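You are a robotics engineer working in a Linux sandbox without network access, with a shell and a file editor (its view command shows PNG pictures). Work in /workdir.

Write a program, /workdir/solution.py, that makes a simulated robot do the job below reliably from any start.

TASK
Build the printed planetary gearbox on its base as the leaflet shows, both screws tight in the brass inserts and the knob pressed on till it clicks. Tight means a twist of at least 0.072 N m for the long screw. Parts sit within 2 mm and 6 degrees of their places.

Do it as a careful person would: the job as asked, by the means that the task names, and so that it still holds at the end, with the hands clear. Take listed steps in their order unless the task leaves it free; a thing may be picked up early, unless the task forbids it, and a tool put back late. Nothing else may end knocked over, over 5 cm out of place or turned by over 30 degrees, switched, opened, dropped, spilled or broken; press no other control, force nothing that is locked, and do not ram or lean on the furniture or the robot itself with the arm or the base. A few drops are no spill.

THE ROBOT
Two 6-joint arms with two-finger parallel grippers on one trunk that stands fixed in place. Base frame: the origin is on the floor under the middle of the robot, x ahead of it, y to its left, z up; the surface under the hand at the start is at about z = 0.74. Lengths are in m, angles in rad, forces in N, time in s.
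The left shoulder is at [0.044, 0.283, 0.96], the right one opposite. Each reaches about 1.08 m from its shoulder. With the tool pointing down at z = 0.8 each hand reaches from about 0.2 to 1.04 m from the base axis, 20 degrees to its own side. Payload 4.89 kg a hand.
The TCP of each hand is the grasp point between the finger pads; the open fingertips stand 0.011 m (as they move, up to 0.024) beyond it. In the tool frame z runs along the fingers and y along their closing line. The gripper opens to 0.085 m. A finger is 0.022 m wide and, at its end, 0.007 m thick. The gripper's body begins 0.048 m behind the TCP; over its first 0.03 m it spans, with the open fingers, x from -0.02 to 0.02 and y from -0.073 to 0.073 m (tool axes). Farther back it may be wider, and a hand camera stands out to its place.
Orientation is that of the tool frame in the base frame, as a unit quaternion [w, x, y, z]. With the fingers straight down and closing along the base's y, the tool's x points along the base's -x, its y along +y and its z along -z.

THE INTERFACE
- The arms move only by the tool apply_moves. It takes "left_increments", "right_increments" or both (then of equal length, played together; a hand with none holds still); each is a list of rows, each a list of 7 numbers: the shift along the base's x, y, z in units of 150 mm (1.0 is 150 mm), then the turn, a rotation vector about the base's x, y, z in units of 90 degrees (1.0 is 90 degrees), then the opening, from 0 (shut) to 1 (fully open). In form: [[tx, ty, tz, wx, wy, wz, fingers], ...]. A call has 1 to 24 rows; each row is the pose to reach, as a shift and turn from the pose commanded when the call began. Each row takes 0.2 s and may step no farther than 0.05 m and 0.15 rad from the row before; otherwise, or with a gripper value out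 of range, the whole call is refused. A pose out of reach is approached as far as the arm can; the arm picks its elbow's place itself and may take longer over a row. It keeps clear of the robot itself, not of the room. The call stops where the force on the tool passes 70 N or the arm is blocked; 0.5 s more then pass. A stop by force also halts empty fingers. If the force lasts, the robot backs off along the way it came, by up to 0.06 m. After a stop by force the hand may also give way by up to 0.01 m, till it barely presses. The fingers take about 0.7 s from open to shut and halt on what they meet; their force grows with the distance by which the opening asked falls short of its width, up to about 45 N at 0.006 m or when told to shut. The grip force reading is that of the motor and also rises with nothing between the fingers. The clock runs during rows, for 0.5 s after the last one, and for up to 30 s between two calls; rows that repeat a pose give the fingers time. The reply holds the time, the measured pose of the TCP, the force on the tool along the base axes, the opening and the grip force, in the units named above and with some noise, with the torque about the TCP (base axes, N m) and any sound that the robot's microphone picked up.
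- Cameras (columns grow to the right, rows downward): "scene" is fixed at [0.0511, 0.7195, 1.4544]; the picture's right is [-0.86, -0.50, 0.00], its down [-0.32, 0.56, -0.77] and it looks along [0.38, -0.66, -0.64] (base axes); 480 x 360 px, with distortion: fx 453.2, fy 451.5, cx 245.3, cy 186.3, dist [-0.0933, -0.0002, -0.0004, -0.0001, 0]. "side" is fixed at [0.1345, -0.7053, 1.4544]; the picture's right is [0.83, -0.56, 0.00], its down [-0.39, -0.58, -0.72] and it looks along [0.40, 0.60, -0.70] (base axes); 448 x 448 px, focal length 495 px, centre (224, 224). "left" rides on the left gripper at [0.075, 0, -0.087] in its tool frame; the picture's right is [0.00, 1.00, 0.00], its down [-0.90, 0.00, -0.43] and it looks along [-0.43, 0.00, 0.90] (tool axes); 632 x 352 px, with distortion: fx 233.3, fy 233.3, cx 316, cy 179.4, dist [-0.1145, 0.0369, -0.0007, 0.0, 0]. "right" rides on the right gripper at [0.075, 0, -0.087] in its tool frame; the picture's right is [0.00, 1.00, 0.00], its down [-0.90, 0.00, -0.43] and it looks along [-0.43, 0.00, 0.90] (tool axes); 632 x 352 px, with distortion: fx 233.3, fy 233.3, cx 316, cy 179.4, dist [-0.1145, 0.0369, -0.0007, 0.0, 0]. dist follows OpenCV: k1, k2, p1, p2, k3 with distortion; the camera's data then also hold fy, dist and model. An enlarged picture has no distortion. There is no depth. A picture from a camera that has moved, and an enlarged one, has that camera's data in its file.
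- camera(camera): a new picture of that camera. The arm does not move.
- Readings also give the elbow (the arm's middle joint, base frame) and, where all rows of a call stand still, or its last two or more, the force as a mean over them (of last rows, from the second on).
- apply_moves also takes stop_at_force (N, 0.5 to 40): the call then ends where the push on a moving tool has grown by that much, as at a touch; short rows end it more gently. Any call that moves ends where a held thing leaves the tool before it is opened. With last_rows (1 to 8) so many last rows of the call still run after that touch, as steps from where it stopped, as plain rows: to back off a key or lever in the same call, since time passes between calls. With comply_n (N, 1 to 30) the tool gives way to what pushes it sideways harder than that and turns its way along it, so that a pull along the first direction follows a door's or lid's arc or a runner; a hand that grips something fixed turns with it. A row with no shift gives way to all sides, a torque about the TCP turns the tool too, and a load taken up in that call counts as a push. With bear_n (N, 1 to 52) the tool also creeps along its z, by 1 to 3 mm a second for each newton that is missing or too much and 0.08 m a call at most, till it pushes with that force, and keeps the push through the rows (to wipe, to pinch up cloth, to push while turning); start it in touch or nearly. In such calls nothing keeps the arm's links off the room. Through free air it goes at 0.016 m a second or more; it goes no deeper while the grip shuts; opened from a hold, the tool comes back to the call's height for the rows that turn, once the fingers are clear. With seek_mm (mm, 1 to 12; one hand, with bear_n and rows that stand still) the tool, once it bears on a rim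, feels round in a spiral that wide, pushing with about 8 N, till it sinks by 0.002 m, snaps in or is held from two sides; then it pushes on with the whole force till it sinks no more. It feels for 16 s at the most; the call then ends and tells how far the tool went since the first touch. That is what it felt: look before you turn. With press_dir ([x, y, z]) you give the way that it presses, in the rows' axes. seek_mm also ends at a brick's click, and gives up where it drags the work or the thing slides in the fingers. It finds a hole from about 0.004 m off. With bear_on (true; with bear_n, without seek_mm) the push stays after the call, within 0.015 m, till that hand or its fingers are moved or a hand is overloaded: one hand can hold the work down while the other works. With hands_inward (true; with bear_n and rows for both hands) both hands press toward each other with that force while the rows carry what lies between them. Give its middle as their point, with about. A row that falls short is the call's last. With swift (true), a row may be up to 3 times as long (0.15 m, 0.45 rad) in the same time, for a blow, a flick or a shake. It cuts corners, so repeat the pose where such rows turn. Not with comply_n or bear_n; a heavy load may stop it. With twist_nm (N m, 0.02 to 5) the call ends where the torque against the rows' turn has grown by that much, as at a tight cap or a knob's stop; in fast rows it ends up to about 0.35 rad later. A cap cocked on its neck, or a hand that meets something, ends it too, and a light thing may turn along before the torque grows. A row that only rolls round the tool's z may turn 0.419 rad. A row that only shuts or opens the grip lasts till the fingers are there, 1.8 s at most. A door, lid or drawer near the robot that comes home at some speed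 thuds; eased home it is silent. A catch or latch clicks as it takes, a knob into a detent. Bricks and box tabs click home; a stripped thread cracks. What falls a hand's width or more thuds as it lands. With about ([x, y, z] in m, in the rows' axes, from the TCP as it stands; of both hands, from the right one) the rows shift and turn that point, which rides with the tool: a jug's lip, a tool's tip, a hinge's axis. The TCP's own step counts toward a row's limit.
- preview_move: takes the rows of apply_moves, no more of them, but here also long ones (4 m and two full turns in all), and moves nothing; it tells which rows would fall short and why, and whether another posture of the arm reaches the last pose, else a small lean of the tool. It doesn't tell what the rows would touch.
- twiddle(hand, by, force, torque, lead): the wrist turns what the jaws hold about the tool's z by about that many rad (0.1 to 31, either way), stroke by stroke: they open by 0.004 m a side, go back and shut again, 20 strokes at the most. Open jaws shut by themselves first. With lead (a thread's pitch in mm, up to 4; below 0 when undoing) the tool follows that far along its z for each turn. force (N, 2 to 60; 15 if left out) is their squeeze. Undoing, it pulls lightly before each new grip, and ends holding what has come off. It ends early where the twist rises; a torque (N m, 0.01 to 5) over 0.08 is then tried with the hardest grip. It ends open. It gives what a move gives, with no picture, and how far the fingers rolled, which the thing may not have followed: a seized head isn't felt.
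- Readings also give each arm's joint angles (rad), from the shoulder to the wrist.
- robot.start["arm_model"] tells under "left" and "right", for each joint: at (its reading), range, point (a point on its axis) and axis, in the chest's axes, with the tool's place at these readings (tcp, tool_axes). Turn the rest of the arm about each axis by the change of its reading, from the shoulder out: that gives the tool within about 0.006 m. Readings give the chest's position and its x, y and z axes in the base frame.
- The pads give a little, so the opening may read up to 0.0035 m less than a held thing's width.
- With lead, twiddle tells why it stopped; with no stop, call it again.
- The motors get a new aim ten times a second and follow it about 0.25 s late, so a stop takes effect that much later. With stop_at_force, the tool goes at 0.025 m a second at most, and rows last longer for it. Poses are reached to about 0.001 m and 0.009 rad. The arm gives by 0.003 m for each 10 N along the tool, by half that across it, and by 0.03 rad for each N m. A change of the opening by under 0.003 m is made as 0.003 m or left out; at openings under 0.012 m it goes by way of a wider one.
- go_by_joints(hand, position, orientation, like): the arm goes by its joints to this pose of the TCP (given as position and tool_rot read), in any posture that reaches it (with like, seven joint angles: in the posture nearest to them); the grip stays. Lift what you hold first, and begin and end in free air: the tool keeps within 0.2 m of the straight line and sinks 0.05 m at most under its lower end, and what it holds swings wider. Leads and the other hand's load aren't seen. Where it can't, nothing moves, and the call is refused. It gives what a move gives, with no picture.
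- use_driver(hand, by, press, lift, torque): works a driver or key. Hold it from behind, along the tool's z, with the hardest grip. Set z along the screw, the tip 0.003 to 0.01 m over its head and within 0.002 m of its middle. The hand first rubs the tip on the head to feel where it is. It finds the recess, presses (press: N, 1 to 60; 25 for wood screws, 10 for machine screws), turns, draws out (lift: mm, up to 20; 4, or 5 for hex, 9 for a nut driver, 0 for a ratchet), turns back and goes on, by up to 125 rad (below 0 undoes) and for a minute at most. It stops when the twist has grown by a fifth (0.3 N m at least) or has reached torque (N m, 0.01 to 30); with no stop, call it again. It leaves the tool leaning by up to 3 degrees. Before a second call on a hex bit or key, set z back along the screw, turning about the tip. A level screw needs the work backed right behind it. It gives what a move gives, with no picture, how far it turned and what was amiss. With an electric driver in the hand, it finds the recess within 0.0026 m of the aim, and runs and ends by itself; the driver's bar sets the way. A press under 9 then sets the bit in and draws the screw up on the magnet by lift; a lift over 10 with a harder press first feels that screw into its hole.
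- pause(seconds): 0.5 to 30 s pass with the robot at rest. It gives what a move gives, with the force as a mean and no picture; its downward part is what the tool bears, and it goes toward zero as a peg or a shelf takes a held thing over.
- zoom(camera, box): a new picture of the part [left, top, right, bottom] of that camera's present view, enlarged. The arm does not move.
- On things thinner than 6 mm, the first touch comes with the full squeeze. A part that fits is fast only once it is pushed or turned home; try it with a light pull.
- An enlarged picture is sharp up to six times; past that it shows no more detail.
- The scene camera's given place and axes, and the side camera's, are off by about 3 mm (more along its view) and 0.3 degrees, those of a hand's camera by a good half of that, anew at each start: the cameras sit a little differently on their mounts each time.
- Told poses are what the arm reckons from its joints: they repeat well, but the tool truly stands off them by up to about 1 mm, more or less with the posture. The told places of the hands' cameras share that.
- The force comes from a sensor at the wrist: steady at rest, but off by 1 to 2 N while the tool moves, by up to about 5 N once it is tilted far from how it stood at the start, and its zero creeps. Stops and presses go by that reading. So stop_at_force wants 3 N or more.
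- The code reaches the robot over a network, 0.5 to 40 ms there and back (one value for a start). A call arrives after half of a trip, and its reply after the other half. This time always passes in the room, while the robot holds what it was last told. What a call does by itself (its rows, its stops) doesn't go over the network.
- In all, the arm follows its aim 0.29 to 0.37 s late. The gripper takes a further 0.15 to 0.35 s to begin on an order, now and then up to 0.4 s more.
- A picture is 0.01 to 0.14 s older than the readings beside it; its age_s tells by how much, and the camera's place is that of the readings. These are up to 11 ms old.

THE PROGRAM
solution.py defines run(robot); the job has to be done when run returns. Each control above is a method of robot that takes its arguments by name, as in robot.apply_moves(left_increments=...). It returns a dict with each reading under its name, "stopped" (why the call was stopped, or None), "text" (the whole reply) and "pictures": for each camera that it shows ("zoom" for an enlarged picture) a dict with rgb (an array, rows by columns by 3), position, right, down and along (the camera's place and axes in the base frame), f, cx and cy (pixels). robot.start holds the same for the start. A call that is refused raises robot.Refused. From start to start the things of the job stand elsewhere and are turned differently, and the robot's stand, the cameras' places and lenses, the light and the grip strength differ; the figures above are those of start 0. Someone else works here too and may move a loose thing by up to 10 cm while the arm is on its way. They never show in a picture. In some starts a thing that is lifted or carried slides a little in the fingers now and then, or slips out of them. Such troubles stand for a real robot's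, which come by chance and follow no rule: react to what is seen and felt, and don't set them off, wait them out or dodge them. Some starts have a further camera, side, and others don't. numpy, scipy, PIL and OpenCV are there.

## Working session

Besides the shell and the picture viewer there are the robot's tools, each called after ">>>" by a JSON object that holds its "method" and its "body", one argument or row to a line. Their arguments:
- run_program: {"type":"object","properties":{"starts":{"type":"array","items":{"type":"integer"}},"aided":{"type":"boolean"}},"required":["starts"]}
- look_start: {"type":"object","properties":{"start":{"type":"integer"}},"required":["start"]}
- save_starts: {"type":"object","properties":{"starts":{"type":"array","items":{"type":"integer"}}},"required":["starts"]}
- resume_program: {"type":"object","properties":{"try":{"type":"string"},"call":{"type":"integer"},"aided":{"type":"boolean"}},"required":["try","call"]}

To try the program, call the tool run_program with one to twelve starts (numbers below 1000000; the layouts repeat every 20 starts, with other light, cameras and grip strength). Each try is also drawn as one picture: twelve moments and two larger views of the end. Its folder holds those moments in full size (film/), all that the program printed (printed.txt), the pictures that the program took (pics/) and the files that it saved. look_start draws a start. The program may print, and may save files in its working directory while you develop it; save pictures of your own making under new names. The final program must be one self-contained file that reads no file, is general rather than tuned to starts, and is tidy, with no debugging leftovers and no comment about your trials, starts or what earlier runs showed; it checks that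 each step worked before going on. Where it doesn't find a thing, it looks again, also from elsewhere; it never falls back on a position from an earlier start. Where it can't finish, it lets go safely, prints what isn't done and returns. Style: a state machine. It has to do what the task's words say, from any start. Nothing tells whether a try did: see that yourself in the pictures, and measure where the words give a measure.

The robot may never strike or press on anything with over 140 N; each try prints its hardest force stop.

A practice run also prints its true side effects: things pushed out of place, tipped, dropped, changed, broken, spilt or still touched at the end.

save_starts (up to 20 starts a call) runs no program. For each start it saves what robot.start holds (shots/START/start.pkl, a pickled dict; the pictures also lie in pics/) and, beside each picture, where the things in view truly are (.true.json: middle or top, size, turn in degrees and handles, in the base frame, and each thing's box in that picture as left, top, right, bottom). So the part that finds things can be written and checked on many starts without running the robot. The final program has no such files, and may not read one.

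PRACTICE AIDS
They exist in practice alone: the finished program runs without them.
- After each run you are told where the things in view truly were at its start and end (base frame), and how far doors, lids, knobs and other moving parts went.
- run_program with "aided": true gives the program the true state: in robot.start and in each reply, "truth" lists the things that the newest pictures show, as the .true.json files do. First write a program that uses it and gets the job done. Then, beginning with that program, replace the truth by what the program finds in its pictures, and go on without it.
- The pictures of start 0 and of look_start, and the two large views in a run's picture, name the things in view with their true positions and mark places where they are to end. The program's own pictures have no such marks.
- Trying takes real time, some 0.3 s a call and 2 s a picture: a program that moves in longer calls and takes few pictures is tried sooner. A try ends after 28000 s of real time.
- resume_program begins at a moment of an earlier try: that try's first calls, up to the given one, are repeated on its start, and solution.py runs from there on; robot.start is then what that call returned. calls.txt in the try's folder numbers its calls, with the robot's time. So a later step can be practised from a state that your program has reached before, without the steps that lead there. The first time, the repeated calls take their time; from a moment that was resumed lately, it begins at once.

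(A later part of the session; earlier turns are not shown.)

```bash
cd /workdir; cat src/h_steps.py src/i_bench.py
```

```text
# ---------------------------------------------------------------- the leaflet

class Step:
    """One part to build in. Heights are in mm.

    seat: how high its lower end stands over the table when it is home
    entry: how far above its seat it may first touch
    slack: how far above its seat it is in far enough to be let go
    spot: where it stands on the base, or the number of a carrier's pin
    twist: how far (rad) it may be turned to and fro to make it go in
    press: the force (N) that pushes it home
    """

    def __init__(self, name, kind, seat, entry, slack, spot=(0, 0), twist=0.0, press=0.0):
        self.name, self.kind, self.spot, self.twist, self.press = name, kind, spot, twist, press
        self.seat, self.entry, self.slack = seat * MM, entry * MM, slack * MM


def planets(stage, seat):
    return [Step(f"planet {pin + 1} of stage {stage}", PLANET, seat, 11, 6, pin) for pin in range(3)]


STEPS = [
    Step("the bearing in the base", BEARING, 26, 4, 2.3, press=15),
    Step("the output carrier", OUTPUT_CARRIER, 17, 16, 5),
    *planets(1, 41),
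    *(Step(f"dowel {n + 1}", DOWEL, 10, 20, 11, spot) for n, spot in enumerate(DOWEL_HOLES)),
    Step("the lower ring", RING, 30, 58, 5),
    Step("the middle carrier", MIDDLE_CARRIER, 41, 12, 6, twist=0.25),
    *planets(2, 62),
    Step("the upper ring", RING, 54, 34, 5),
    Step("the sun gear", SUN, 62, 12, 6, twist=0.25),
    Step("the cover", COVER, 78, 26, 2),
    Step("the bearing in the cover", BEARING, 82, 22, 2.3, press=15),
    *(Step(f"screw {n + 1}", SCREW, 29, 57, 20, spot) for n, spot in enumerate(INSERTS)),
    Step("the screws tightened and the driver back in its block", DRIVER, 0, 64, 10),
    Step("the knob", KNOB, 93, 11, 6, press=38),
]


# ---------------------------------------------------------------- the workbench

SURVEY_HEIGHT = 1.12
SURVEY_STATIONS = [(x, y) for x, way in ((0.575, 1), (0.335, -1)) for y in (-0.48, -0.25, 0.0, 0.2)[::way]]
CARRIERS = (OUTPUT_CARRIER, MIDDLE_CARRIER)
SQUARES = (BASE, RING, COVER)
PLAIN = 0.62   # the share of agreeing edges that leaves no doubt


class Bench:
    """What is known about the table, how it is found out, and the ways of the hands over it."""

    def __init__(self, robot):
        self.robot = robot
        self.left, self.right = Hand(robot, "left"), Hand(robot, "right")
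        self.hand = self.left
        self.base = self.room = self.first_room = self.first_survey = None
        self.fixtures = {}   # the rack, the board and the driver's block
        self.loose = []      # the driver, and the parts that wait to be built in
        self.built = []      # parts that are home

    def things(self):
        return [self.base, *self.fixtures.values(), *self.loose, *self.built]

    def last(self, *kinds):
        return next(thing for thing in reversed(self.built) if thing.kind in kinds)

    def blinds(self):
        """What hides the lower end of a thing that stands in a hole."""
        return [thing.blind for thing in (self.base, *self.built, self.fixtures[RACK], self.fixtures[BLOCK])]

    def relief(self, without=None):
        away = (without, self.right.load, self.left.load)
        return Relief(self.room, [thing for thing in self.things() if thing not in away])

    # ------------------------------------------------------------ getting about

    def travel(self, hand, goal):
        """Takes a hand up, across and down to a pose, as low as is clear. To a far place it sinks on the way."""
        relief, start, ways = self.relief(), max(hand.aim[2, 3], goal[2, 3]), []
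        levels = [start, *np.arange(start + 0.02, 1.2, 0.02)]
        highest = [shift(z=levels[-1] - end[2, 3]) @ end for end in (hand.aim, goal)]
        for level in [*levels, *np.arange(start - 0.02, goal[2, 3] - 0.02, -0.02)]:
            ends = [shift(z=max(level - end[2, 3], 0)) @ end for end in (hand.aim, goal)]
            line = hand.line(*ends, 0.02)
            if all(relief.is_clear(hand, tool) for tool in [ends[0], *line]):
                ways.append(ends)
                if all(map(hand.reaches, line)):
                    ways = [ends]
                    break
        if not hand.go(*(ways[0] if ways else highest), goal, step=0.025 if hand.load else 0.04):
            raise Trouble("the hand did not get to its place")

    def hover(self, hand, *tools):
        """Takes a hand to one of the poses, raised until it is clear there. The first is preferred, then low ones."""
        relief = self.relief()
        tools = [relief.clear_above(hand, tool) for tool in tools]
        costs = [tool[2, 3] + 0.05 * (i > 0) + 0.002 * i if hand.reaches(tool) else np.inf
                 for i, tool in enumerate(tools)]
        if min(costs) == np.inf:
            raise Trouble("the place is out of the hand's reach")
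        self.travel(hand, tools[np.argmin(costs)])

    def look_at(self, point, yaw, margin, back=0.075, blinds=()):
        """A picture of a point from above, with the tool that far back from it if the arm gets there."""
        over = np.r_[point[:2], max(point[2] + 0.085, 0.86)]
        offsets = (-back, 0), (-0.04, 0.05), (-0.04, -0.05), (0, 0.06), (0, -0.06), (0.04, 0)
        self.hover(self.hand, *(pointing_down(over, yaw) @ shift(x, y) for x, y in offsets),
                   *(pointing_down(over + (x, 0, 0.04)) for x in (0.08, 0.13)))
        return self.hand.look(point, margin, blinds)

    def park(self, hand):
        raised = [shift(z=max(level - hand.aim[2, 3], 0)) @ hand.aim for level in np.arange(1.13, 1, -0.02)]
        if not hand.go(next(filter(hand.reaches, raised), raised[0]), pointing_down((0.35, 0.68 * hand.side, 1.15))):
            raise Trouble("the hand did not get out of the way")

    def use(self, hand):
        if hand is not self.hand:
            self.park(self.hand)
            self.hand = hand

    # ------------------------------------------------------------ learning the table

    def take_survey(self, aside=0.0):
        self.use(self.right)
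        hand, views = self.right, []
        hand.opening = FULL_WIDTH
        hand.rise(SURVEY_HEIGHT - hand.aim[2, 3], 0.04)
        for x, y in np.add(SURVEY_STATIONS, (0.4 * aside, -aside)):
            hand.go(pointing_down((x, y, SURVEY_HEIGHT)))
            views.append(hand.look((x + 0.006, y, TABLE), 0.215))
        return Survey(views)

    def find_driver(self, survey):
        """Looks closely at the tall blue thing in a survey. Notes where its block is and returns the driver's pose."""
        for spot, _ in survey.spots(DRIVER, 2):
            views = []
            for y in (0.07, -0.07):
                self.right.go(pointing_down((spot[0] + 0.01, spot[1] + y, SURVEY_HEIGHT)))
                views.append(self.right.look([spot + 0.09 * UP, spot - 0.1 * UP], 0.065))
            places = [shift(*spot[:2], TABLE) @ spin(angle) for angle in np.arange(0, np.pi, 0.1)]
            driver = best_fit(locate(DRIVER, views, start, doubts(5, 2, 0.03, 0.05), 3 * MM)
                              for start in best_of(DRIVER.shape, views, places, grid(0.03, 2.5 * MM), 2.5 * MM, 3))
            for view in views:
                view.blinds.append((DRIVER.shape, driver.place))
            foot = shift(z=TABLE - driver.place[2, 3]) @ upright(driver.place)
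            block = locate(BLOCK, views, foot, doubts(5, 0, 0, 0.8))
            if driver.share > DRIVER.sure and block.share > BLOCK.sure:
                self.fixtures[BLOCK] = Thing(BLOCK, block.place)
                return driver.place
        raise Trouble("the driver is not to be seen in its block")

    def find_fixtures(self, survey):
        """Notes where the rack and the board are. What stands on them goes with them."""
        racks = [[place] for place in survey.find(RACK)]
        boards = [[shift(*place[:2, 3], TABLE) @ spin(angle) @ shift(-x * MM, -y * MM)
                   for angle in np.arange(0, 2 * np.pi, 0.05) for x, y in BEARING_PEGS]
                  for place in survey.find(BEARING, 2)]
        for kind, guesses in ((RACK, racks), (BOARD, boards)):
            if not guesses:
                continue
            found, known = best_fit(survey.measure(kind, poses, 3 * MM) for poses in guesses), self.fixtures.get(kind)
            if known is None:
                self.fixtures[kind] = Thing(kind, found.place)
            elif found.share > survey.measure(kind, [known.place]).share + 0.1:
                for thing in self.loose:
                    if height_map([known])[map_cells(thing.centre)] > 0:
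                        thing.place = found.place @ inverse(known.place) @ thing.place
                known.place = found.place

    def find_things(self, survey, driver, kinds):
        """Notes the driver, what the rack and the board hold, the parts of these kinds, and whatever else is there."""
        rack, board = self.fixtures[RACK], self.fixtures[BOARD]
        for stand in (rack, board):
            stand.place = survey.measure(stand.kind, [stand.place]).place
        self.loose = [Thing(kind, rack.place @ shift(x * MM, 0, 6 * MM))
                      for kind, x in zip((DOWEL, DOWEL, SCREW, SCREW), RACK_SLOTS)]
        self.loose += [Thing(BEARING, board.place @ shift(x * MM, y * MM, 13 * MM)) for x, y in BEARING_PEGS]
        self.loose.append(Thing(DRIVER, driver))
        for kind in kinds:
            self.loose += [Thing(kind, place) for place in survey.find(kind, sum(step.kind is kind for step in STEPS))]
        self.room = Room(survey, self.things())

    def calibrate(self, hand):
        """Finds out how a hand's camera truly sits, from views of the bare base."""
        self.use(hand)
        top, relief, views = self.base.top, self.relief(), []
        for yaw, back, height in ((0, -0.075, 0.13), (0, 0.02, 0.09), (0.7, 0, 0.18), (1.4, -0.06, 0.1), (-1, 0, 0.1)):
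            tool = relief.clear_above(hand, pointing_down(top + UP * height, -hand.side * yaw) @ shift(back))
            if hand.reaches(tool):
                self.travel(hand, tool)
                views.append(hand.look(top, 0.05))
        if len(views) < 3:
            raise Trouble("the base is out of the hand's reach")
        mount, place = calibrate(views, BASE.shape, self.base.place)
        if fit(BASE.shape, views, place, doubts(0.1, 0.1)).share < 0.5:
            raise Trouble("the base is not where it was")
        hand.mount, self.base.place = mount, place

    def inspect(self, part, point):
        """Looks closely, from three sides, for a part that lies near a point."""
        kind, relief = part.kind, self.relief(part)
        over = pointing_down((point[0] + 0.075, point[1], 0.9))
        if not relief.allows(self.hand, over):
            self.use(self.right if relief.allows(self.right, over) or point[1] < 0 else self.left)
        self.hand.opening = FULL_WIDTH
        grounds = relief.grounds(point, kind.size / 2)
        target = np.r_[point[:2], TABLE + grounds[0] * MM + kind.width / 2]
        blinds = [] if kind.stands else self.blinds()
        views = [self.look_at(target, yaw * self.hand.side, 0.65 * kind.size + 0.025, back, blinds)
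                 for yaw, back in ((0, 0.075), (-0.6, 0.0), (0.9, 0.01))]
        if kind.stands:
            return rummage(kind, views, target, grounds)
        standing, lying = rummage(kind, views, target, []), find_rod(kind, views, relief, target)
        return standing if standing.share >= lying.share else lying

    def likely_places(self, part, aside):
        """The points at which a lost part may be: where it was, what a new survey shows, and on the gearbox."""
        kind = part.kind
        yield part.centre
        survey = self.take_survey(aside)
        self.find_fixtures(survey)
        self.room = Room(survey, self.things())
        ignored = (height_map([self.base]) > 0) | (self.first_room.guessed > TABLE + 0.06) | survey.shut_off
        points = [carry(place, UP * kind.height / 2) for place in survey.find(kind, 8)] if kind.mark else []
        points = [point for point in points if not ignored[map_cells(point)] and self.is_unclaimed(part, point)][:3]
        if aside == 0:
            points += [point for point, _ in survey.changes(self.first_survey, kind, ignored, 6)]
        yield from [*points, self.base.top, part.centre]

    def is_unclaimed(self, part, point):
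        """Whether the part may have its centre at a point: no other thing that could be taken for it is there."""
        kind = part.kind
        lookalikes = next((family for family in (CARRIERS, SQUARES) if kind in family), ())
        for thing in self.things():
            if thing is part or np.linalg.norm(point[:2] - thing.centre[:2]) > kind.width / 2 + 2 * MM:
                continue
            above = point[2] - thing.centre[2]
            if thing.kind is kind and abs(above) <= max(kind.height, 20 * MM):
                return False
            if thing.kind in lookalikes and abs(above + (kind.height - thing.kind.height) / 2) < 4 * MM:
                return False
        return True

    def hunt(self, part, aside, sure):
        """The pose of a part that is not where it was known to be."""
        finds = []
        for point in self.likely_places(part, aside):
            try:
                found = self.inspect(part, point)
            except Trouble:
                continue
            if found.share > sure and self.is_unclaimed(part, carry(found.place, UP * part.kind.height / 2)):
                finds.append(found)
                if found.share > min(part.kind.sure + 0.15, PLAIN):
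                    break
        if not finds:
            raise Trouble("it is not to be seen")
        return max(finds, key=lambda found: found.share).place

    # ------------------------------------------------------------ the gearbox

    def stack_shape(self):
        """The base with those of its parts that cannot turn or shift on it."""
        shape, back = BASE.shape, inverse(self.base.place)
        for thing in self.built:
            offset = carry(back, thing.place[:3, 3])
            if thing.kind in (BEARING, RING, COVER):
                shape = shape.plus(thing.kind.shape, offset * UP)
            elif thing.kind in CARRIERS:
                shape = shape.plus(Shape().cylinder(23, 16, 35), offset * UP)
        return shape

    def deck(self):
        """The uppermost of the gearbox's square parts."""
        return [thing for thing in (self.base, *self.built) if thing.kind in SQUARES][-1]

    def move_stack(self, place):
        change = place @ inverse(self.base.place)
        for thing in (self.base, *self.built):
            thing.place = change @ thing.place

    def measure_stack(self, hand):
        """Looks at the gearbox and brings its pose up to date. Returns the picture."""
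        view, shape = hand.look_past(self.deck().top, 0.05), self.stack_shape()
        shape = shape.above(self.deck().place[2, 3] - TABLE - 0.5 * MM)
        found = locate(BASE, [view], self.base.place, doubts(3, 0, 0, 0.04), shape=shape)
        if found.share < BASE.sure:
            self.base.lost = True
            raise Trouble("the gearbox is not where it was")
        self.move_stack(found.place)
        return view

    def find_anew(self, thing, shape, top):
        """The pose of a thing that has been shifted on the table. It is looked for from high up."""
        hand, views, thing.lost = self.hand, [], False
        for x, y in ((0.03, -0.05), (0.1, 0.05)):
            self.hover(hand, shift(x, y, 0.17) @ pointing_down(top))
            views.append(hand.look_past(top, 0.18))
        places = [thing.place @ spin(angle) for angle in np.arange(-1.5, 1.6, 0.1)]
        starts = best_of(shape, views, places, grid(0.12, 4 * MM), 4 * MM, 3)
        found = best_fit(locate(thing.kind, views, start, doubts(5, 0, 0, 0.08), shape=shape)
                         for start in [thing.place, *starts])
        if found.share < thing.kind.sure:
            raise Trouble(f"the {thing.kind.name} is not to be seen")
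        return found.place
```

```bash
cd /workdir; sed -n 288,332p src/j_build.py; cat src/f_hand.py
```

```text
    def carry(self):
        """Holds the part over its place, so far back that the camera sees both, and measures both."""
        hand, step, kind = self.hand, self.step, self.part.kind
        leaning = np.arccos(np.clip(-hand.grasp[2, 2], -1, 1))
        if kind is DRIVER and self.slack_screws and leaning < 0.12:
            return "drive" if self.steadying else "steady"
        cost, self.goal, self.early = self.best_goal(self.turns_at(step), 0.85 * step.slack, self.awkwardness)
        is_askew = leaning > 0.6 and (kind.teeth or kind.period)   # the camera could not guide it in
        if kind is not DRIVER and leaning > 0.1 and (cost > 25 or is_askew):
            return "set_down"
        if self.goal is None:
            raise Trouble("the hand does not reach its place")
        over = shift(z=step.entry + 0.045) @ self.goal @ inverse(hand.grasp)
        self.hover(hand, over @ shift(-min(kind.width / 2 + 11 * MM, 0.04)), shift(z=0.03) @ over)
        hand.measure_grasp()
        drift = 0, 0
        if kind is DRIVER:
            self.measure_block()
        else:
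            view = self.measure_stack(hand)
            if kind is PLANET:
                self.measure_carrier(view)
            elif kind in (RING, COVER):
                drift = self.dowel_drift(view)
        self.goal = min(self.turns_at(step), key=lambda goal: np.linalg.norm(goal - self.goal))
        self.entrance = shift(*drift, step.entry + 3 * MM) @ self.goal
        return "insert"

    def turned(self, tool, angle):
        """A tool pose, turned about the axis of the part that is held."""
        pivot = pose((tool @ self.hand.grasp)[:3, 3])
        return pivot @ spin(angle) @ inverse(pivot) @ tool

    def insert(self):
        """Lowers the part. Where it is stopped, it is eased in or lifted a little and tried close by."""
        hand, step = self.hand, self.step
        above = self.entrance @ inverse(hand.grasp)
        hand.go(shift(z=max((hand.aim - above)[2, 3], 0)) @ above, step=0.02)
        if not hand.go(above, step=5 * MM, stop_at_force=5):
            raise Trouble("it met something on the way down")
        hand.settle(above, hand.grasp[:3, 3], 0.35 * MM)
        depth = self.early - (5 * MM if self.early == 0 or step.press else 2 * MM)
        home = aim = shift(*(hand.aim - above)[:2, 3], depth) @ self.goal @ inverse(hand.grasp)
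        for attempt in range(PECKS):
            hand.go(aim, step=1.5 * MM, stop_at_force=5)
# ---------------------------------------------------------------- the hands

DOWN = pose(rotation=np.diag([-1.0, 1.0, -1.0]))
CAMERA_SEAT = pose((0.075, 0, -0.087)) @ lean(-0.445) @ spin(np.pi / 2)
FULL_WIDTH = 0.085
UPPER_ARM, FOREARM = 0.425, 0.392
GIVE = 0.3 * MM   # for each newton along the tool


class Trouble(Exception):
    """Something did not go as planned."""


def tip_length(width):
    """How far the fingertips stand beyond the TCP at this opening."""
    return np.sqrt(0.0575 ** 2 - (width / 2 - 0.0055) ** 2) - 0.033


def pointing_down(position, yaw=0.0):
    return pose(position) @ spin(yaw) @ DOWN


def finger_shape(width):
    """The fingers as they block the camera's sight, in the tool's frame."""
    half, tip = width / 2 / MM, tip_length(width) / MM
    shape = Shape()
    for side in (-1, 1):
        shape.box(11.5, 4.2, tip - 38, tip + 0.5, (0, side * (half + 3.5)))
        shape.box(9, 4, tip - 38, tip - 5, (0, side * (half + 10)))
        shape.box(18, 16, tip - 70, tip - 37, (0, side * (half + 14)))
    return shape


def hand_points(width):
    """Points on the hand's surface in the tool's frame, each with the relative margin it needs."""
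    half, tip = width / 2, tip_length(width)
    rows = [(x, half + y, tip, 1) for x in np.linspace(-0.011, 0.011, 6) for y in (0, 0.0035, 0.007)]
    rows += [(x, half + 0.013, tip - 0.006, 1) for x in np.linspace(-0.008, 0.008, 5)]
    rows += [(x, half + y, tip - 0.02, 1) for x in (-0.011, 0, 0.011) for y in (0, 0.007, 0.014)]
    rows += [(x, half + y, tip - 0.04, 1.5) for x in (-0.016, 0, 0.016) for y in (0, 0.012, 0.025)]
    rows += [(x, y, -0.048, 2) for x in (-0.02, 0, 0.02) for y in (0.01, 0.035)]
    rows += [(x, 0.07, -0.07 + 0.45 * width, 2) for x in (-0.013, 0.013)]
    rows += [(x, y, -0.074, 2) for x in (-0.062, -0.04, 0.065, 0.085) for y in (0.005, 0.023)]
    rows += [(0.102, y, -0.088, 2) for y in (0.005, 0.023)]
    rows += [(0.04 * np.cos(a), 0.04 * np.sin(a), z, 2) for a in (0.3, 1.1, 2.0, 2.8) for z in (-0.095, -0.19)]
    rows = np.array(rows)
    return np.vstack([rows, rows * (1, -1, 1, 1)])


class Hand:
    """One arm with its gripper and its camera."""

    def __init__(self, robot, name):
        self.robot, self.name = robot, name
        self.side = 1 if name == "left" else -1
        self.load = None         # the thing that is held
        self.grasp = None        # its pose in the tool's frame, as last measured
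        self.first_grasp = None  # the same when it was gripped or had last moved in the fingers
        self.heard = ""
        self.bias = np.zeros(3)  # from the position that is read to the one that goes with the pictures
        self.read(robot.start)
        self.aim, self.opening = self.tool, FULL_WIDTH
        self.shoulder = np.add(robot.start["chest position"], robot.start["arm_model"][name]["point"][0])
        self.lens = robot.start["pictures"][name]
        self.mount = np.zeros(7)

    @property
    def held(self):
        return self.tool @ self.grasp

    def read(self, reply):
        w, x, y, z = reply[self.name + "_tool_rot"]
        self.tool = pose(reply[self.name + "_position"] + self.bias, Rotation.from_quat([x, y, z, w]).as_matrix())
        self.width = reply[self.name + "_width"]
        self.force = np.array(reply.get(self.name + "_mean force", reply[self.name + "_force"]))
        self.twist = reply[self.name + "_torque"][2]
        self.heard += str(reply.get("heard") or "")
        if self.load and self.width < self.opening + 1.5 * MM:
            self.load.place = shift(z=TABLE - self.held[2, 3]) @ self.held
            self.load.lost = self.load.has_fallen = True
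            self.load, self.aim = None, self.tool
            raise Trouble("it slipped out of the fingers")

    def rest(self):
        """Waits a moment and goes on from where the tool then stands."""
        self.read(self.robot.pause(seconds=0.5))
        self.aim = self.tool

    def take(self, thing):
        """Notes that the fingers have closed on a thing, which centres it between them."""
        self.load, grasp = thing, inverse(self.tool) @ thing.place
        self.grasp = self.first_grasp = shift(y=-carry(grasp, thing.kind.middle)[1]) @ grasp

    def heading(self, tool):
        """The tool's yaw, counted so that it runs through the wrist's range without a jump."""
        middle = -0.5 * self.side
        return middle + wrap(yaw_of(tool @ DOWN) - middle)

    def strain(self, tool):
        """The cost of rolling the wrist away from its easiest heading."""
        return 0.5 * abs(self.heading(tool) + 0.3 * self.side)

    def joints(self, tool):
        """For a tool pose: the direction across the arm's plane, the first wrist joint, and its place in the plane."""
        centre = carry(tool, -0.242 * UP)
        x, y, _ = centre - self.shoulder
        pan = np.arctan2(y, x) + self.side * np.arcsin(min(0.134 / np.hypot(x, y), 1))
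        across = np.array([-np.sin(pan), np.cos(pan), 0])
        wrist = centre - 0.1 * unit(np.cross(tool[:3, 2], across))
        return across, wrist, (wrist - self.shoulder) @ np.cross(across, UP), wrist[2] - self.shoulder[2]

    def reaches(self, tool):
        """Whether the arm gets to a pose, clear of the trunk and of the other arm in its parking place."""
        across, _, out, up = self.joints(tool)
        roll = np.arccos(np.clip(-tool[:3, 0] @ unit(np.cross(tool[:3, 2], across)), -1, 1))
        x, y, _ = carry(tool, [(0, 0, 0), (0, 0, -0.242)]).T
        return (0.155 < np.hypot(out, up) < 0.805 and out > 0.06 and abs(tool[:3, 2] @ across) < 0.85 and roll < 2.7
                and x.min() > 0.19 and (-self.side * y < 0.21 + np.maximum(x - 0.3, 0)).all())

    def arm_points(self, tool):
        """Points under the wrist's housings and the forearm for a tool pose, with their relative margins."""
        across, wrist, out, up = self.joints(tool)
        ahead, distance = np.cross(across, UP), np.hypot(out, up)
        cosine = (UPPER_ARM ** 2 + distance ** 2 - FOREARM ** 2) / (2 * UPPER_ARM * distance)
        slope = np.arctan2(up, out) + np.arccos(np.clip(cosine, -1, 1))
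        elbow = self.shoulder + UPPER_ARM * (np.cos(slope) * ahead + np.sin(slope) * UP)
        end, centre = wrist + self.side * 0.13 * across, carry(tool, -0.242 * UP)
        points = [end + 0.085 * unit(grid(1, 0.5) - 0.6 * UP)]
        for start, stop, aside, radius in ((end, (end + elbow) / 2, across, 0.07), (wrist, centre, across, 0.05),
                                           (wrist, end + self.side * 0.04 * across, ahead, 0.055)):
            axis = np.linspace(start, stop, 2 + int(np.linalg.norm(stop - start) / 0.035))
            points += [axis + radius * (np.sin(angle) * aside - np.cos(angle) * UP) for angle in np.linspace(-1, 1, 5)]
        return np.pad(np.vstack(points), ((0, 0), (0, 1)), constant_values=2)

    def body_points(self, tool, width):
        """Points on the hand and under the arm for a tool pose, with their relative margins."""
        rows = hand_points(width)
        return np.vstack([np.column_stack([carry(tool, rows[:, :3]), rows[:, 3]]), self.arm_points(tool)])

    def line(self, start, goal, step=0.04):
        """Poses from one tool pose to another, at most a step apart."""
        yaws = np.array([self.heading(start), self.heading(goal)])
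        leans = np.array([swing(-start[:3, 2]), swing(-goal[:3, 2])])
        places = np.array([start[:3, 3], goal[:3, 3]])
        angle = abs(yaws[1] - yaws[0]) + np.linalg.norm(leans[1] - leans[0])
        count = max(1, int(np.ceil(max(np.linalg.norm(places[1] - places[0]) / step, angle / 0.135))))
        return [pose(mix @ places, turn(mix @ leans)) @ spin(mix @ yaws) @ DOWN
                for mix in np.linspace((1, 0), (0, 1), count + 1)[1:]]

    def play(self, poses, **options):
        """Moves the tool through the poses. Returns whether it got through without being stopped."""
        while poses:
            batch = poses[:24]
            rows = [[*((p[:3, 3] - self.aim[:3, 3]) / 0.15), *(turn_vector(p @ inverse(self.aim)) / (np.pi / 2)),
                     self.opening / FULL_WIDTH] for p in batch]
            reply = self.robot.apply_moves(**{self.name + "_increments": np.array(rows).tolist()}, **options)
            self.read(reply)
            if not reply["stopped"]:
                self.aim, poses = batch[-1], poses[24:]
                if poses and np.linalg.norm((self.tool - self.aim)[:3, 3]) > 0.025:   # the arm has fallen short
                    self.rest()
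                    return False
                continue
            nearest = int(np.argmin([np.linalg.norm(p - self.tool) for p in batch]))
            if "held thing" in reply["stopped"]:
                # Fingers that only stood on something have left it; a true loss shows in their width.
                poses = poses[nearest:]
                self.rest()
            else:
                self.aim = shift(z=(self.tool - batch[nearest])[2, 3]) @ batch[nearest]
                return False
        return True

    def go(self, *goals, step=0.04, **options):
        """Moves along straight lines through the goals and comes to rest. Returns whether it got there."""
        poses = [self.aim]
        for goal in goals:
            poses += self.line(poses[-1], goal, step)
        arrived = self.play(poses[1:] + poses[-1:] * 2, **options)
        error = self.tool - self.aim
        distance, angle, force = map(np.linalg.norm, (error[:3, 3], error[:3, :3], self.force))
        if distance > 1.5 * (MM + GIVE * force) or angle > 0.025 + force / 100:
            self.aim = self.tool
        return arrived and distance < 12 * MM

    def rise(self, height, step=0.02):
        return self.go(shift(z=height) @ self.aim, step=step)

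    def bear(self, force, rows=8, **options):
        """Lets the tool creep down until it pushes with the force."""
        self.play([self.aim] * rows, bear_n=force, press_dir=[0, 0, -1], **options)
        self.aim = shift(z=-GIVE * max(self.force[2], 0)) @ self.tool

    def stir(self, radius):
        """Takes the tool twice round in a small level circle and back to its middle."""
        circle = [shift(radius * np.cos(angle), radius * np.sin(angle)) for angle in np.linspace(0, 4 * np.pi, 21)]
        self.play([offset @ self.aim for offset in circle] + [self.aim] * 3)

    def set_fingers(self, width):
        self.opening = min(width, FULL_WIDTH)
        self.play([self.aim] * 3)

    def settle(self, goal, point, tolerance, tries=6):
        """Nudges the tool until a point of its frame stands, seen from above, where the goal has it."""
        wanted = carry(goal, point)
        for attempt in range(tries):
            error = wanted - carry(self.tool, point)
            if np.hypot(*error[:2]) < tolerance * (1 + attempt / 6) or error[2] < -1.8 * MM:
                return
            aim = pose(0.7 * error) @ self.aim
            self.play([shift(z=2 * MM) @ aim, aim, aim, aim])

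    def look(self, points, margin, blinds=()):
        """An enlarged picture of one or more points, with a margin around them."""
        lens, size = self.lens, np.array(self.lens["rgb"].shape[1::-1])
        local = carry(inverse(self.tool @ CAMERA_SEAT), np.atleast_2d(points))
        low, high = ((local[:, :2] - margin) / local[:, 2:]).min(0), ((local[:, :2] + margin) / local[:, 2:]).max(0)
        half = size / np.clip((size / (high - low)).min() / lens["f"], 1.3, 6) / 2
        ray = (low + high) / 2
        focal = lens["f"] * (1 + np.dot(lens.get("dist", (0, 0))[:2], (ray @ ray, (ray @ ray) ** 2)))
        middle = np.clip(ray * focal + (lens["cx"], lens["cy"]), half, size - half)
        box = [*(middle - half).tolist(), *(middle + half).tolist()]
        picture = self.robot.zoom(camera=self.name, box=box)["pictures"]["zoom"]
        drift = (camera_pose(picture) @ inverse(CAMERA_SEAT) - self.tool)[:3, 3]
        self.bias, self.tool, self.aim = self.bias + drift, pose(drift) @ self.tool, pose(drift) @ self.aim
        return View(picture, self.mount, [(finger_shape(self.width), self.tool), *blinds])

    def look_past(self, points, margin):
        """An enlarged picture of something beyond the thing that is held."""
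        return self.look(points, margin, [(self.load.kind.shape, self.held)] if self.load else [])

    def measure_grasp(self):
        """Measures how the held thing sits in the fingers; it may have slid or turned in them."""
        kind, hull = self.load.kind, self.load.kind.hull
        ends = [hull[hull[:, 2] > 0.2], hull[hull[:, 2] < 0.125]] if kind is DRIVER else [hull]
        views = [self.look(carry(self.held, points), 9 * MM) for points in ends]
        found, has_moved = fit_held(kind, views, self.tool, self.first_grasp)
        if found.share < 0.75 * kind.sure:
            raise Trouble("it is not clear how it sits in the fingers")
        self.grasp = inverse(self.tool) @ found.place
        if has_moved:
            self.first_grasp = self.grasp
```

```bash
cd /workdir; cat src/d_view.py
```

```text
# ---------------------------------------------------------------- measuring in pictures

WOBBLE = 0.15 * MM
CHANCE = 0.25   # the share of edges that agree with a picture by chance


def sample(image, pixels):
    """The image at these places, NaN outside it."""
    flat = pixels.reshape(-1, 2).astype(np.float32)
    padded = np.vstack([flat, np.zeros((-len(flat) % 512, 2), np.float32)]).reshape(-1, 512, 2)
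    values = cv2.remap(image, padded, None, cv2.INTER_LINEAR, borderValue=(np.nan,) * 4)
    return values.reshape(-1, *image.shape[2:])[:len(flat)].reshape(pixels.shape[:-1] + image.shape[2:])


def contrast(inside, outside, look, level):
    difference = (inside - outside) / (level[..., None] + 15)
    plain = np.sqrt((difference ** 2).mean(-1))
    return np.nan_to_num(np.where(look.any(-1), (difference * look).sum(-1), plain))


def camera_pose(picture):
    axes = np.column_stack([picture["right"], picture["down"], picture["along"]])
    return pose(picture["position"], Rotation.from_matrix(axes).as_matrix())


class View:
    """An enlarged picture with the place of its camera and the blinds: shapes that block the sight."""

    def __init__(self, picture, mount, blinds=()):
        self.told = camera_pose(picture)
        self.told_focal = picture["f"]
        self.centre = np.array([picture["cx"], picture["cy"]]) - 0.5
        self.rgb = np.asarray(picture["rgb"])
        self.blinds = list(blinds)
        self.softened = {}
        self.correct(mount)

    def correct(self, mount):
        """Applies the camera's true seat on the hand: shift, turn and change of focal length."""
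        self.camera = self.told @ pose(mount[:3], turn(mount[3:6]))
        self.eye = self.camera[:3, 3]
        self.focal = self.told_focal * (1 + mount[6])

    def image(self, blur=0.8):
        blur = max(round(blur * 2) / 2, 0.8)
        if blur not in self.softened:
            self.softened = {blur: cv2.GaussianBlur(self.rgb.astype(np.float32), (0, 0), blur)}
        return self.softened[blur]

    def edginess(self):
        tones = np.log(self.image() + 12)
        slopes = [cv2.Sobel(tones, -1, *order, scale=0.25) for order in ((1, 0), (0, 1))]
        return np.hypot(*slopes).max(-1)

    def project(self, points):
        local = (points - self.eye) @ self.camera[:3, :3]
        return local[..., :2] / np.maximum(local[..., 2:], 0.01) * self.focal + self.centre

    def scale(self, point):
        """Pixels to the metre at a point."""
        return self.focal / max((point - self.eye) @ self.camera[:3, 2], 0.01)

    def shows(self, points, margin=3):
        pixels = self.project(points)
        inside = ((pixels > margin) & (pixels < np.array(self.rgb.shape[1::-1]) - margin)).all(-1)
        for shape, place in self.blinds:
            back = inverse(place)
            inside &= ~shape.hides(carry(back, points), carry(back, self.eye))
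        return inside

    def edges(self, shape, place):
        """The shape's edges in sight: own points, outward directions in the picture, looks."""
        rows = shape.edges(carry(inverse(place), self.eye))
        rows = rows[self.shows(carry(place, rows[:, :3]))]
        pixels, along, out = (self.project(carry(place, rows[:, :3] + 1e-4 * step))
                              for step in (0, rows[:, 3:6], rows[:, 6:9]))
        normals = unit(along - pixels)[:, ::-1] * (1, -1)
        normals *= np.sign(((out - pixels) * normals).sum(1) + 1e-12)[:, None]
        return rows[:, :3], normals, rows[:, 9:]

    def match(self, shape, place, reach, wobble=0):
        """Looks for each edge within reach (pixels): own points, normals, pixels, weights."""
        points, normals, looks = self.edges(shape, place)
        if len(points) == 0:
            return points, normals, normals, np.zeros(0)
        pixels = self.project(carry(place, points)) + wobble
        steps = np.arange(-np.ceil(reach) - 1.5, np.ceil(reach) + 1.6, 0.5)
        profile = sample(self.image(), pixels[:, None] + normals[:, None] * steps[:, None])
        level = np.nan_to_num(profile).mean((1, 2))[:, None]
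        strength = contrast(profile[:, :-4], profile[:, 4:], looks[:, None], level)
        before, peak, after, steps = strength[:, :-2], strength[:, 1:-1], strength[:, 2:], steps[3:-3]
        merit = np.sqrt(np.maximum(peak, 0)) * ((peak >= before) & (peak > after))
        merit *= np.exp(-(steps / reach) ** 2 / 2)
        best = np.arange(len(points)), merit.argmax(1)
        before, peak, after = before[best], peak[best], after[best]
        offset = steps[best[1]] + (before - after) / np.minimum(4 * (before - 2 * peak + after), -1e-6)
        weights = np.clip((peak - 0.025) / 0.05, 0, 1) * (merit[best] > 0)
        return points, normals, pixels + normals * np.clip(offset, -reach, reach)[:, None], weights


def scan(shape, views, places, offsets, step):
    """How well the edges show for each of the places, shifted by each of the offsets."""
    scores = np.full((len(views), len(places), len(offsets)), np.nan)
    for i, view in enumerate(views):
        gap = max(0.7 * step * view.scale(places[0][:3, 3]), 1.0)
        image = view.image(0.6 * gap)
        for j, place in enumerate(places):
            points, normals, looks = view.edges(shape, place)
            if len(points) < 12:
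                continue
            pixels = view.project(carry(place, points) + offsets[:, None])
            inside, outside = sample(image, pixels - gap * normals), sample(image, pixels + gap * normals)
            strength = contrast(inside, outside, looks, (inside + outside).mean(-1) / 2)
            scores[i, j] = np.tanh(strength / 0.2).mean(1)
    return np.nansum(scores, 0) / np.maximum(np.isfinite(scores).sum(0), 1)


def lattice(*lines):
    return np.stack(np.meshgrid(*lines), -1).reshape(-1, len(lines))


def grid(reach, step):
    line = np.arange(-round(reach / step), round(reach / step) + 1) * step
    offsets = lattice(line, line, [0])
    return offsets[np.linalg.norm(offsets, axis=1) <= reach + step / 2]


def best_of(shape, views, places, offsets, step, count=1):
    """The best shift for each of the best places."""
    scores = scan(shape, views, places, offsets, step)
    return [pose(offsets[scores[j].argmax()]) @ places[j] for j in np.argsort(-scores.max(1))[:count]]


class Fit(NamedTuple):
    """A pose, with the share and the number of edges by which the pictures bear it out."""
    place: np.ndarray
    share: float = 0.0
    count: int = 0

    @property
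    def evidence(self):
        return (self.share - CHANCE) * self.count

    def beats(self, other, margin=0.06):
        return self.evidence > other.evidence + margin * other.count


def best_fit(fits):
    return max(fits, key=lambda found: found.evidence)


def fit(shape, views, place, doubt, reach=1.5 * MM, pivot=(0, 0, 0), axes=np.eye(3)):
    """Moves the shape onto its edges.

    doubt says how far (three shifts of the pivot, three turns, in the axes) it may lie from the given pose.
    Each picture may be shifted a little too, as the camera's place is not told exactly.
    """
    prior, scales = place, np.array([view.scale(place[:3, 3]) for view in views])
    stiffness = np.diag(1 / np.r_[np.maximum(doubt, 1e-6), np.repeat(WOBBLE * scales, 2)] ** 2)
    stiffness[:6, :6] = np.kron(np.eye(2), axes) @ stiffness[:6, :6] @ np.kron(np.eye(2), axes.T)
    wobbles = np.zeros((len(views), 2))
    for fraction in (1, 0.6, 0.35, 0.2, 0.1, 0):
        reaches = np.maximum(fraction * reach * scales, 1.8)
        matches = [view.match(shape, place, r, wobble) for view, r, wobble in zip(views, reaches, wobbles)]
        for _ in range(3):
            centre, agree = carry(place, pivot), []
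            away = np.r_[centre - carry(prior, pivot), turn_vector(place @ inverse(prior)), wobbles.ravel()]
            normal, pull = stiffness.copy(), stiffness @ away
            for i, (view, (points, normals, pixels, weights)) in enumerate(zip(views, matches)):
                world = carry(place, points)
                seen = view.project(world)
                errors = ((seen + wobbles[i] - pixels) * normals).sum(1)
                slopes = ((view.project(world + np.eye(3)[:, None] * 1e-5) - seen) * normals).sum(2).T / 1e-5
                slopes = np.hstack([slopes, np.cross(world - centre, slopes), np.kron(np.eye(len(views))[i], normals)])
                agree.append(weights * (np.abs(errors) < np.clip(0.15 * MM * scales[i], 0.6, 1.5)))
                weights = weights / (1 + (errors / (0.3 * reaches[i])) ** 2) ** 2
                normal += slopes.T @ (slopes * weights[:, None])
                pull += slopes.T @ (errors * weights)
            change = -np.linalg.solve(normal, pull)
            place = pose(centre + change[:3], turn(change[3:6])) @ pose(-centre) @ place
            wobbles += change[6:].reshape(-1, 2)
    agree = np.concatenate(agree)
    count = max(len(agree), 20)
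    return Fit(place, agree.sum() / count, count)


def doubts(level=0.0, height=0.0, tilt=0.0, yaw=0.0):
    return np.array([level * MM, level * MM, height * MM, tilt, tilt, yaw])


def locate(kind, views, place, doubt, reach=6 * MM, shape=None):
    """Fits a thing at a pose, or at the place within reach of it that clearly suits the pictures better."""
    shape = shape or kind.shape
    span = min(kind.period / 2, 2 * doubt[5])
    places = [place @ spin(angle) for angle in np.linspace(-span, span, 1 + 2 * round(span / 0.08))]
    step = max(reach / 8, 0.6 * MM)
    there, *others = (fit(shape, views, start, doubt, 1.5 * step, kind.middle)
                      for start in [place, *best_of(shape, views, places, grid(reach, step), step, 2)])
    return best_fit(others) if best_fit(others).beats(there, 0.03) else there


def fit_held(kind, views, tool, grasp):
    """Fits a thing in the fingers. Returns the fit and whether it has clearly slid or turned from the grasp.

    One camera cannot tell how far away a thin thing is, so such a thing is taken to slide only downward.
    """
    axes, held, is_thin = tool[:3, :3], tool @ grasp, kind.width < 10 * MM
    grip, yaw = tool @ pose(carry(grasp, kind.middle)), 0.015 if kind is DRIVER else 0.05 * (kind.period > 0)

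    def refit(start, across, along, turning):
        doubt = np.array([across * MM, 0.5 * MM, along * MM, max(turning / 2, 0.012), turning, yaw])
        return fit(kind.shape, views, start, doubt, MM + kind.height / 70, kind.middle, axes)

    def loosely(starts):
        return best_fit(refit(start, 0.4 if is_thin else 1.5, 2, 0.04) for start in starts)

    firm = refit(held, 0.4, 0.4, 0.015 if kind.stands else 0.004)
    slides = np.outer(np.arange(-12, 17) * MM, unit(UP @ axes * (-1, 0, -1)) @ axes.T)
    nudged = [pose(slides[i]) @ held for i in (10, 14)]
    moved = loosely([held, *nudged, *best_of(kind.shape, views, [held], slides, MM)])
    if max(firm.share, moved.share) < 1.2 * kind.sure:
        angles = np.arange(-25, 26) * min(MM / kind.size, 0.025)
        rolls = np.linspace(-0.03, 0.03, 5) if kind is DRIVER else [0]
        places = [grip @ pose(rotation=turn(vector)) @ inverse(grip) @ held for vector in lattice(rolls, angles, [0])]
        if not is_thin:
            slides = np.array([(x, 0, z) for x in range(-7, 8) for z in range(-8, 15)]) * MM @ axes.T
        turned = loosely(best_of(kind.shape, views, places, slides, MM, 4))
        moved = turned if turned.beats(moved, 0.1) else moved
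    return (moved, True) if moved.beats(firm, 0.1) else (firm, False)


def rest_poses(kind, tilt, ground, point, pivot):
    """The poses in which a thing may lie, tilted so (degrees) on a ground (mm), with its pivot over a point."""
    step = np.clip(6 * MM / kind.size, 0.06, 0.35)
    headings = np.arange(0, 2 * np.pi, step) if tilt % 180 else [0]
    spins = np.arange(0, kind.period - 1e-6, 0.5 if tilt % 180 else min(step, 0.15)) if kind.period else [0]
    if tilt == 90 and kind.period == np.pi / 2:
        spins = [0]
    places = [shift(*point[:2]) @ spin(heading) @ lean(np.radians(tilt)) @ spin(angle) @ pose(-pivot)
              for heading in headings for angle in spins]
    return [shift(z=TABLE + ground * MM - carry(place, kind.hull)[:, 2].min()) @ place for place in places]


def rummage(kind, views, point, grounds):
    """Finds a thing that lies near a point in whatever way, on one of the grounds (mm over the table)."""
    centre, fits, doubt = UP * kind.height / 2, [], doubts(5, 3, 0.2, 0.2)
    reach = np.clip(0.5 * kind.size, 12 * MM, 26 * MM)
    for tilt, ground in {*kind.rests, *itertools.product((0, *kind.falls), grounds)}:
        places = rest_poses(kind, tilt, ground, point, centre)
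        places = best_of(kind.shape, views, places, grid(reach, reach / 7), reach / 7, 24)
        fits += [fit(kind.shape, views, start, doubt, 3 * MM, centre)
                 for start in best_of(kind.shape, views, places, grid(4 * MM, MM), MM, 2)]
    found = fit(kind.shape, views, best_fit(fits).place, doubt, 1.5 * MM, centre)
    if kind.either_way or not kind.stands:
        return found
    turned_over = found.place @ pose(kind.middle) @ lean(np.pi) @ pose(-kind.middle)
    other = locate(kind, views, turned_over, doubts(5, 3, 0.2, 0.6), 3 * MM)
    return other if other.beats(found) else found


def stripiness(kind, views, rods, are_alike=False):
    """How clearly lying rods (rows of centre, heading, tilt) show as grey stripes that end where they do.

    If the rods lie much alike, the stretches that are hidden on the middle one do not count.
    """
    half = kind.height / 2 / MM
    probes = [(along, 0, 0, 3.5, 1) for along in np.linspace(1.5 - half, half - 1.5, 20)]
    probes += [(side * (half + beyond), 0, 0, 3.5, -1) for side in (-1, 1) for beyond in (1.5, 4, 7)]
    probes += [(half - 2, side * 3.6, 3.5, 0, 1.5) for side in (-1, 1) if kind is SCREW]
    probes, (heading, tilt) = np.array(probes), rods[:, 3:].T
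    axes = np.array([[np.cos(heading) * np.sin(tilt), np.sin(heading) * np.sin(tilt), np.cos(tilt)],
                     [-np.sin(heading), np.cos(heading), 0 * tilt]]).transpose(2, 0, 1)
    points = np.array([rods[:, None, :3] + (probes[:, :2] + side * probes[:, 2:4]) * MM @ axes for side in (0, -1, 1)])
    scores = full = 0
    for view in views:
        weights = probes[:, 4] * (view.shows(points[0, len(rods) // 2]) if are_alike else 1)
        middle, one, other = sample(view.image(0.7 * MM * view.scale(rods[0, :3])), view.project(points))
        level = middle.mean(-1) + 15
        ridge = np.sqrt(np.maximum(((middle - one) * (middle - other)).mean(-1), 0)) / level
        tinge = np.maximum(middle @ (-0.5, 1, -0.5) / 0.11, middle @ (1, 0, -1) / 0.55) / level
        marks = np.nan_to_num(np.tanh(ridge / 0.15) * np.clip(2 - 2 * tinge, 0, 1))
        scores, full = scores + marks @ weights, full + np.maximum(weights, 0).sum()
    return scores / max(full, 13 * len(views))


def trace(kind, views, relief, point, heading):
    """Fits a rod that lies about so. Its shiny sides mirror the ground, so it has no sharp edges to go by."""
    steps = lattice(*[np.linspace(-1, 1, 7)] * 3) * (7 * MM, 3 * MM, 0.07)
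    for size in (1, 0.5, 0.2):
        rods = relief.lay(kind, point + size * steps * (1, 1, 0) @ turn(UP * heading).T, heading + size * steps[:, 2])
        scores = stripiness(kind, views, rods, True)
        *point, heading, tilt = rods[scores.argmax()]
    return Fit(pose(point) @ spin(heading) @ lean(tilt) @ shift(z=-kind.height / 2), scores.max() - CHANCE, 100)


def find_rod(kind, views, relief, point):
    """Finds a rod that lies near a point."""
    offsets, starts = lattice(np.arange(-49, 50, 7), np.arange(-50, 50, 1.8), [0]) * MM, []
    for heading in np.arange(0, np.pi, 0.05):
        centres = point + offsets @ turn(UP * heading).T
        scores = stripiness(kind, views[:1], np.hstack([centres, np.tile((heading, np.pi / 2), (len(centres), 1))]))
        starts.append((scores.max(), centres[scores.argmax()], heading))
    starts = sorted(starts, key=lambda start: -start[0])[:10]
    return best_fit(trace(kind, views, relief, centre, heading + turned)
                    for _, centre, heading in starts for turned in (0, np.pi)[:2 - kind.either_way])


def to_tooth(kind, views, place):
    """A gear's pose, turned so that its x axis runs through a tooth."""
    angle = np.radians(np.arange(0, 360, 0.5))
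    ridges = []
    for view, (radius, drop) in itertools.product(views, ((6.5, 0), (7, 0.05), (7.5, 0.2), (8, 0.5))):
        circle = np.column_stack([radius * np.cos(angle), radius * np.sin(angle), 0 * angle + kind.teeth - drop])
        points = carry(place, circle * MM)
        light = np.log(sample(view.image(), view.project(points))[:, :2].mean(1) + 8)
        light[~view.shows(points)] = np.nan
        ridge = np.tanh((light - np.maximum(np.roll(light, 9), np.roll(light, -9))) / 0.2)
        ridges.append(np.maximum(np.nan_to_num(ridge), 0).reshape(12, 60))
    ridge = np.vstack(ridges).mean(0)
    phase = np.angle((np.maximum(ridge - ridge.mean(), 0) * np.exp(12j * angle[:60])).sum()) / 12
    return place @ spin(phase)


def calibrate(views, shape, place):
    """Finds the camera's true seat on the hand from views of the gearbox. Returns it with the gearbox's pose."""
    spread = np.r_[np.repeat([1.5, 2, 3, 10, 50], [3, 3, 1, 2, 1]) * MM, np.full(3 * len(views), WOBBLE)]

    def unpack(values):
        for view in views:
            view.correct(values[:7])
        return shift(*values[7:9]) @ place @ spin(values[9])

    def errors(values):
        base, rows = unpack(values), [0.5 * values / spread]
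        for view, wobble, (points, normals, pixels, weights) in zip(views, values[10:].reshape(-1, 3), matches):
            rows.append(((view.project(carry(base, points) + wobble) - pixels) * normals).sum(1) * weights)
        return np.concatenate(rows)

    values = np.zeros(len(spread))
    for _ in range(2):
        base = unpack(values)
        matches = [view.match(shape, locate(BASE, [view], base, doubts(5, 5, 0.01, 0.03), shape=shape).place, 1.8)
                   for view in views]
        values = least_squares(errors, values, loss="soft_l1", f_scale=0.5, x_scale=1e-3).x
    return values[:7], unpack(values)
```

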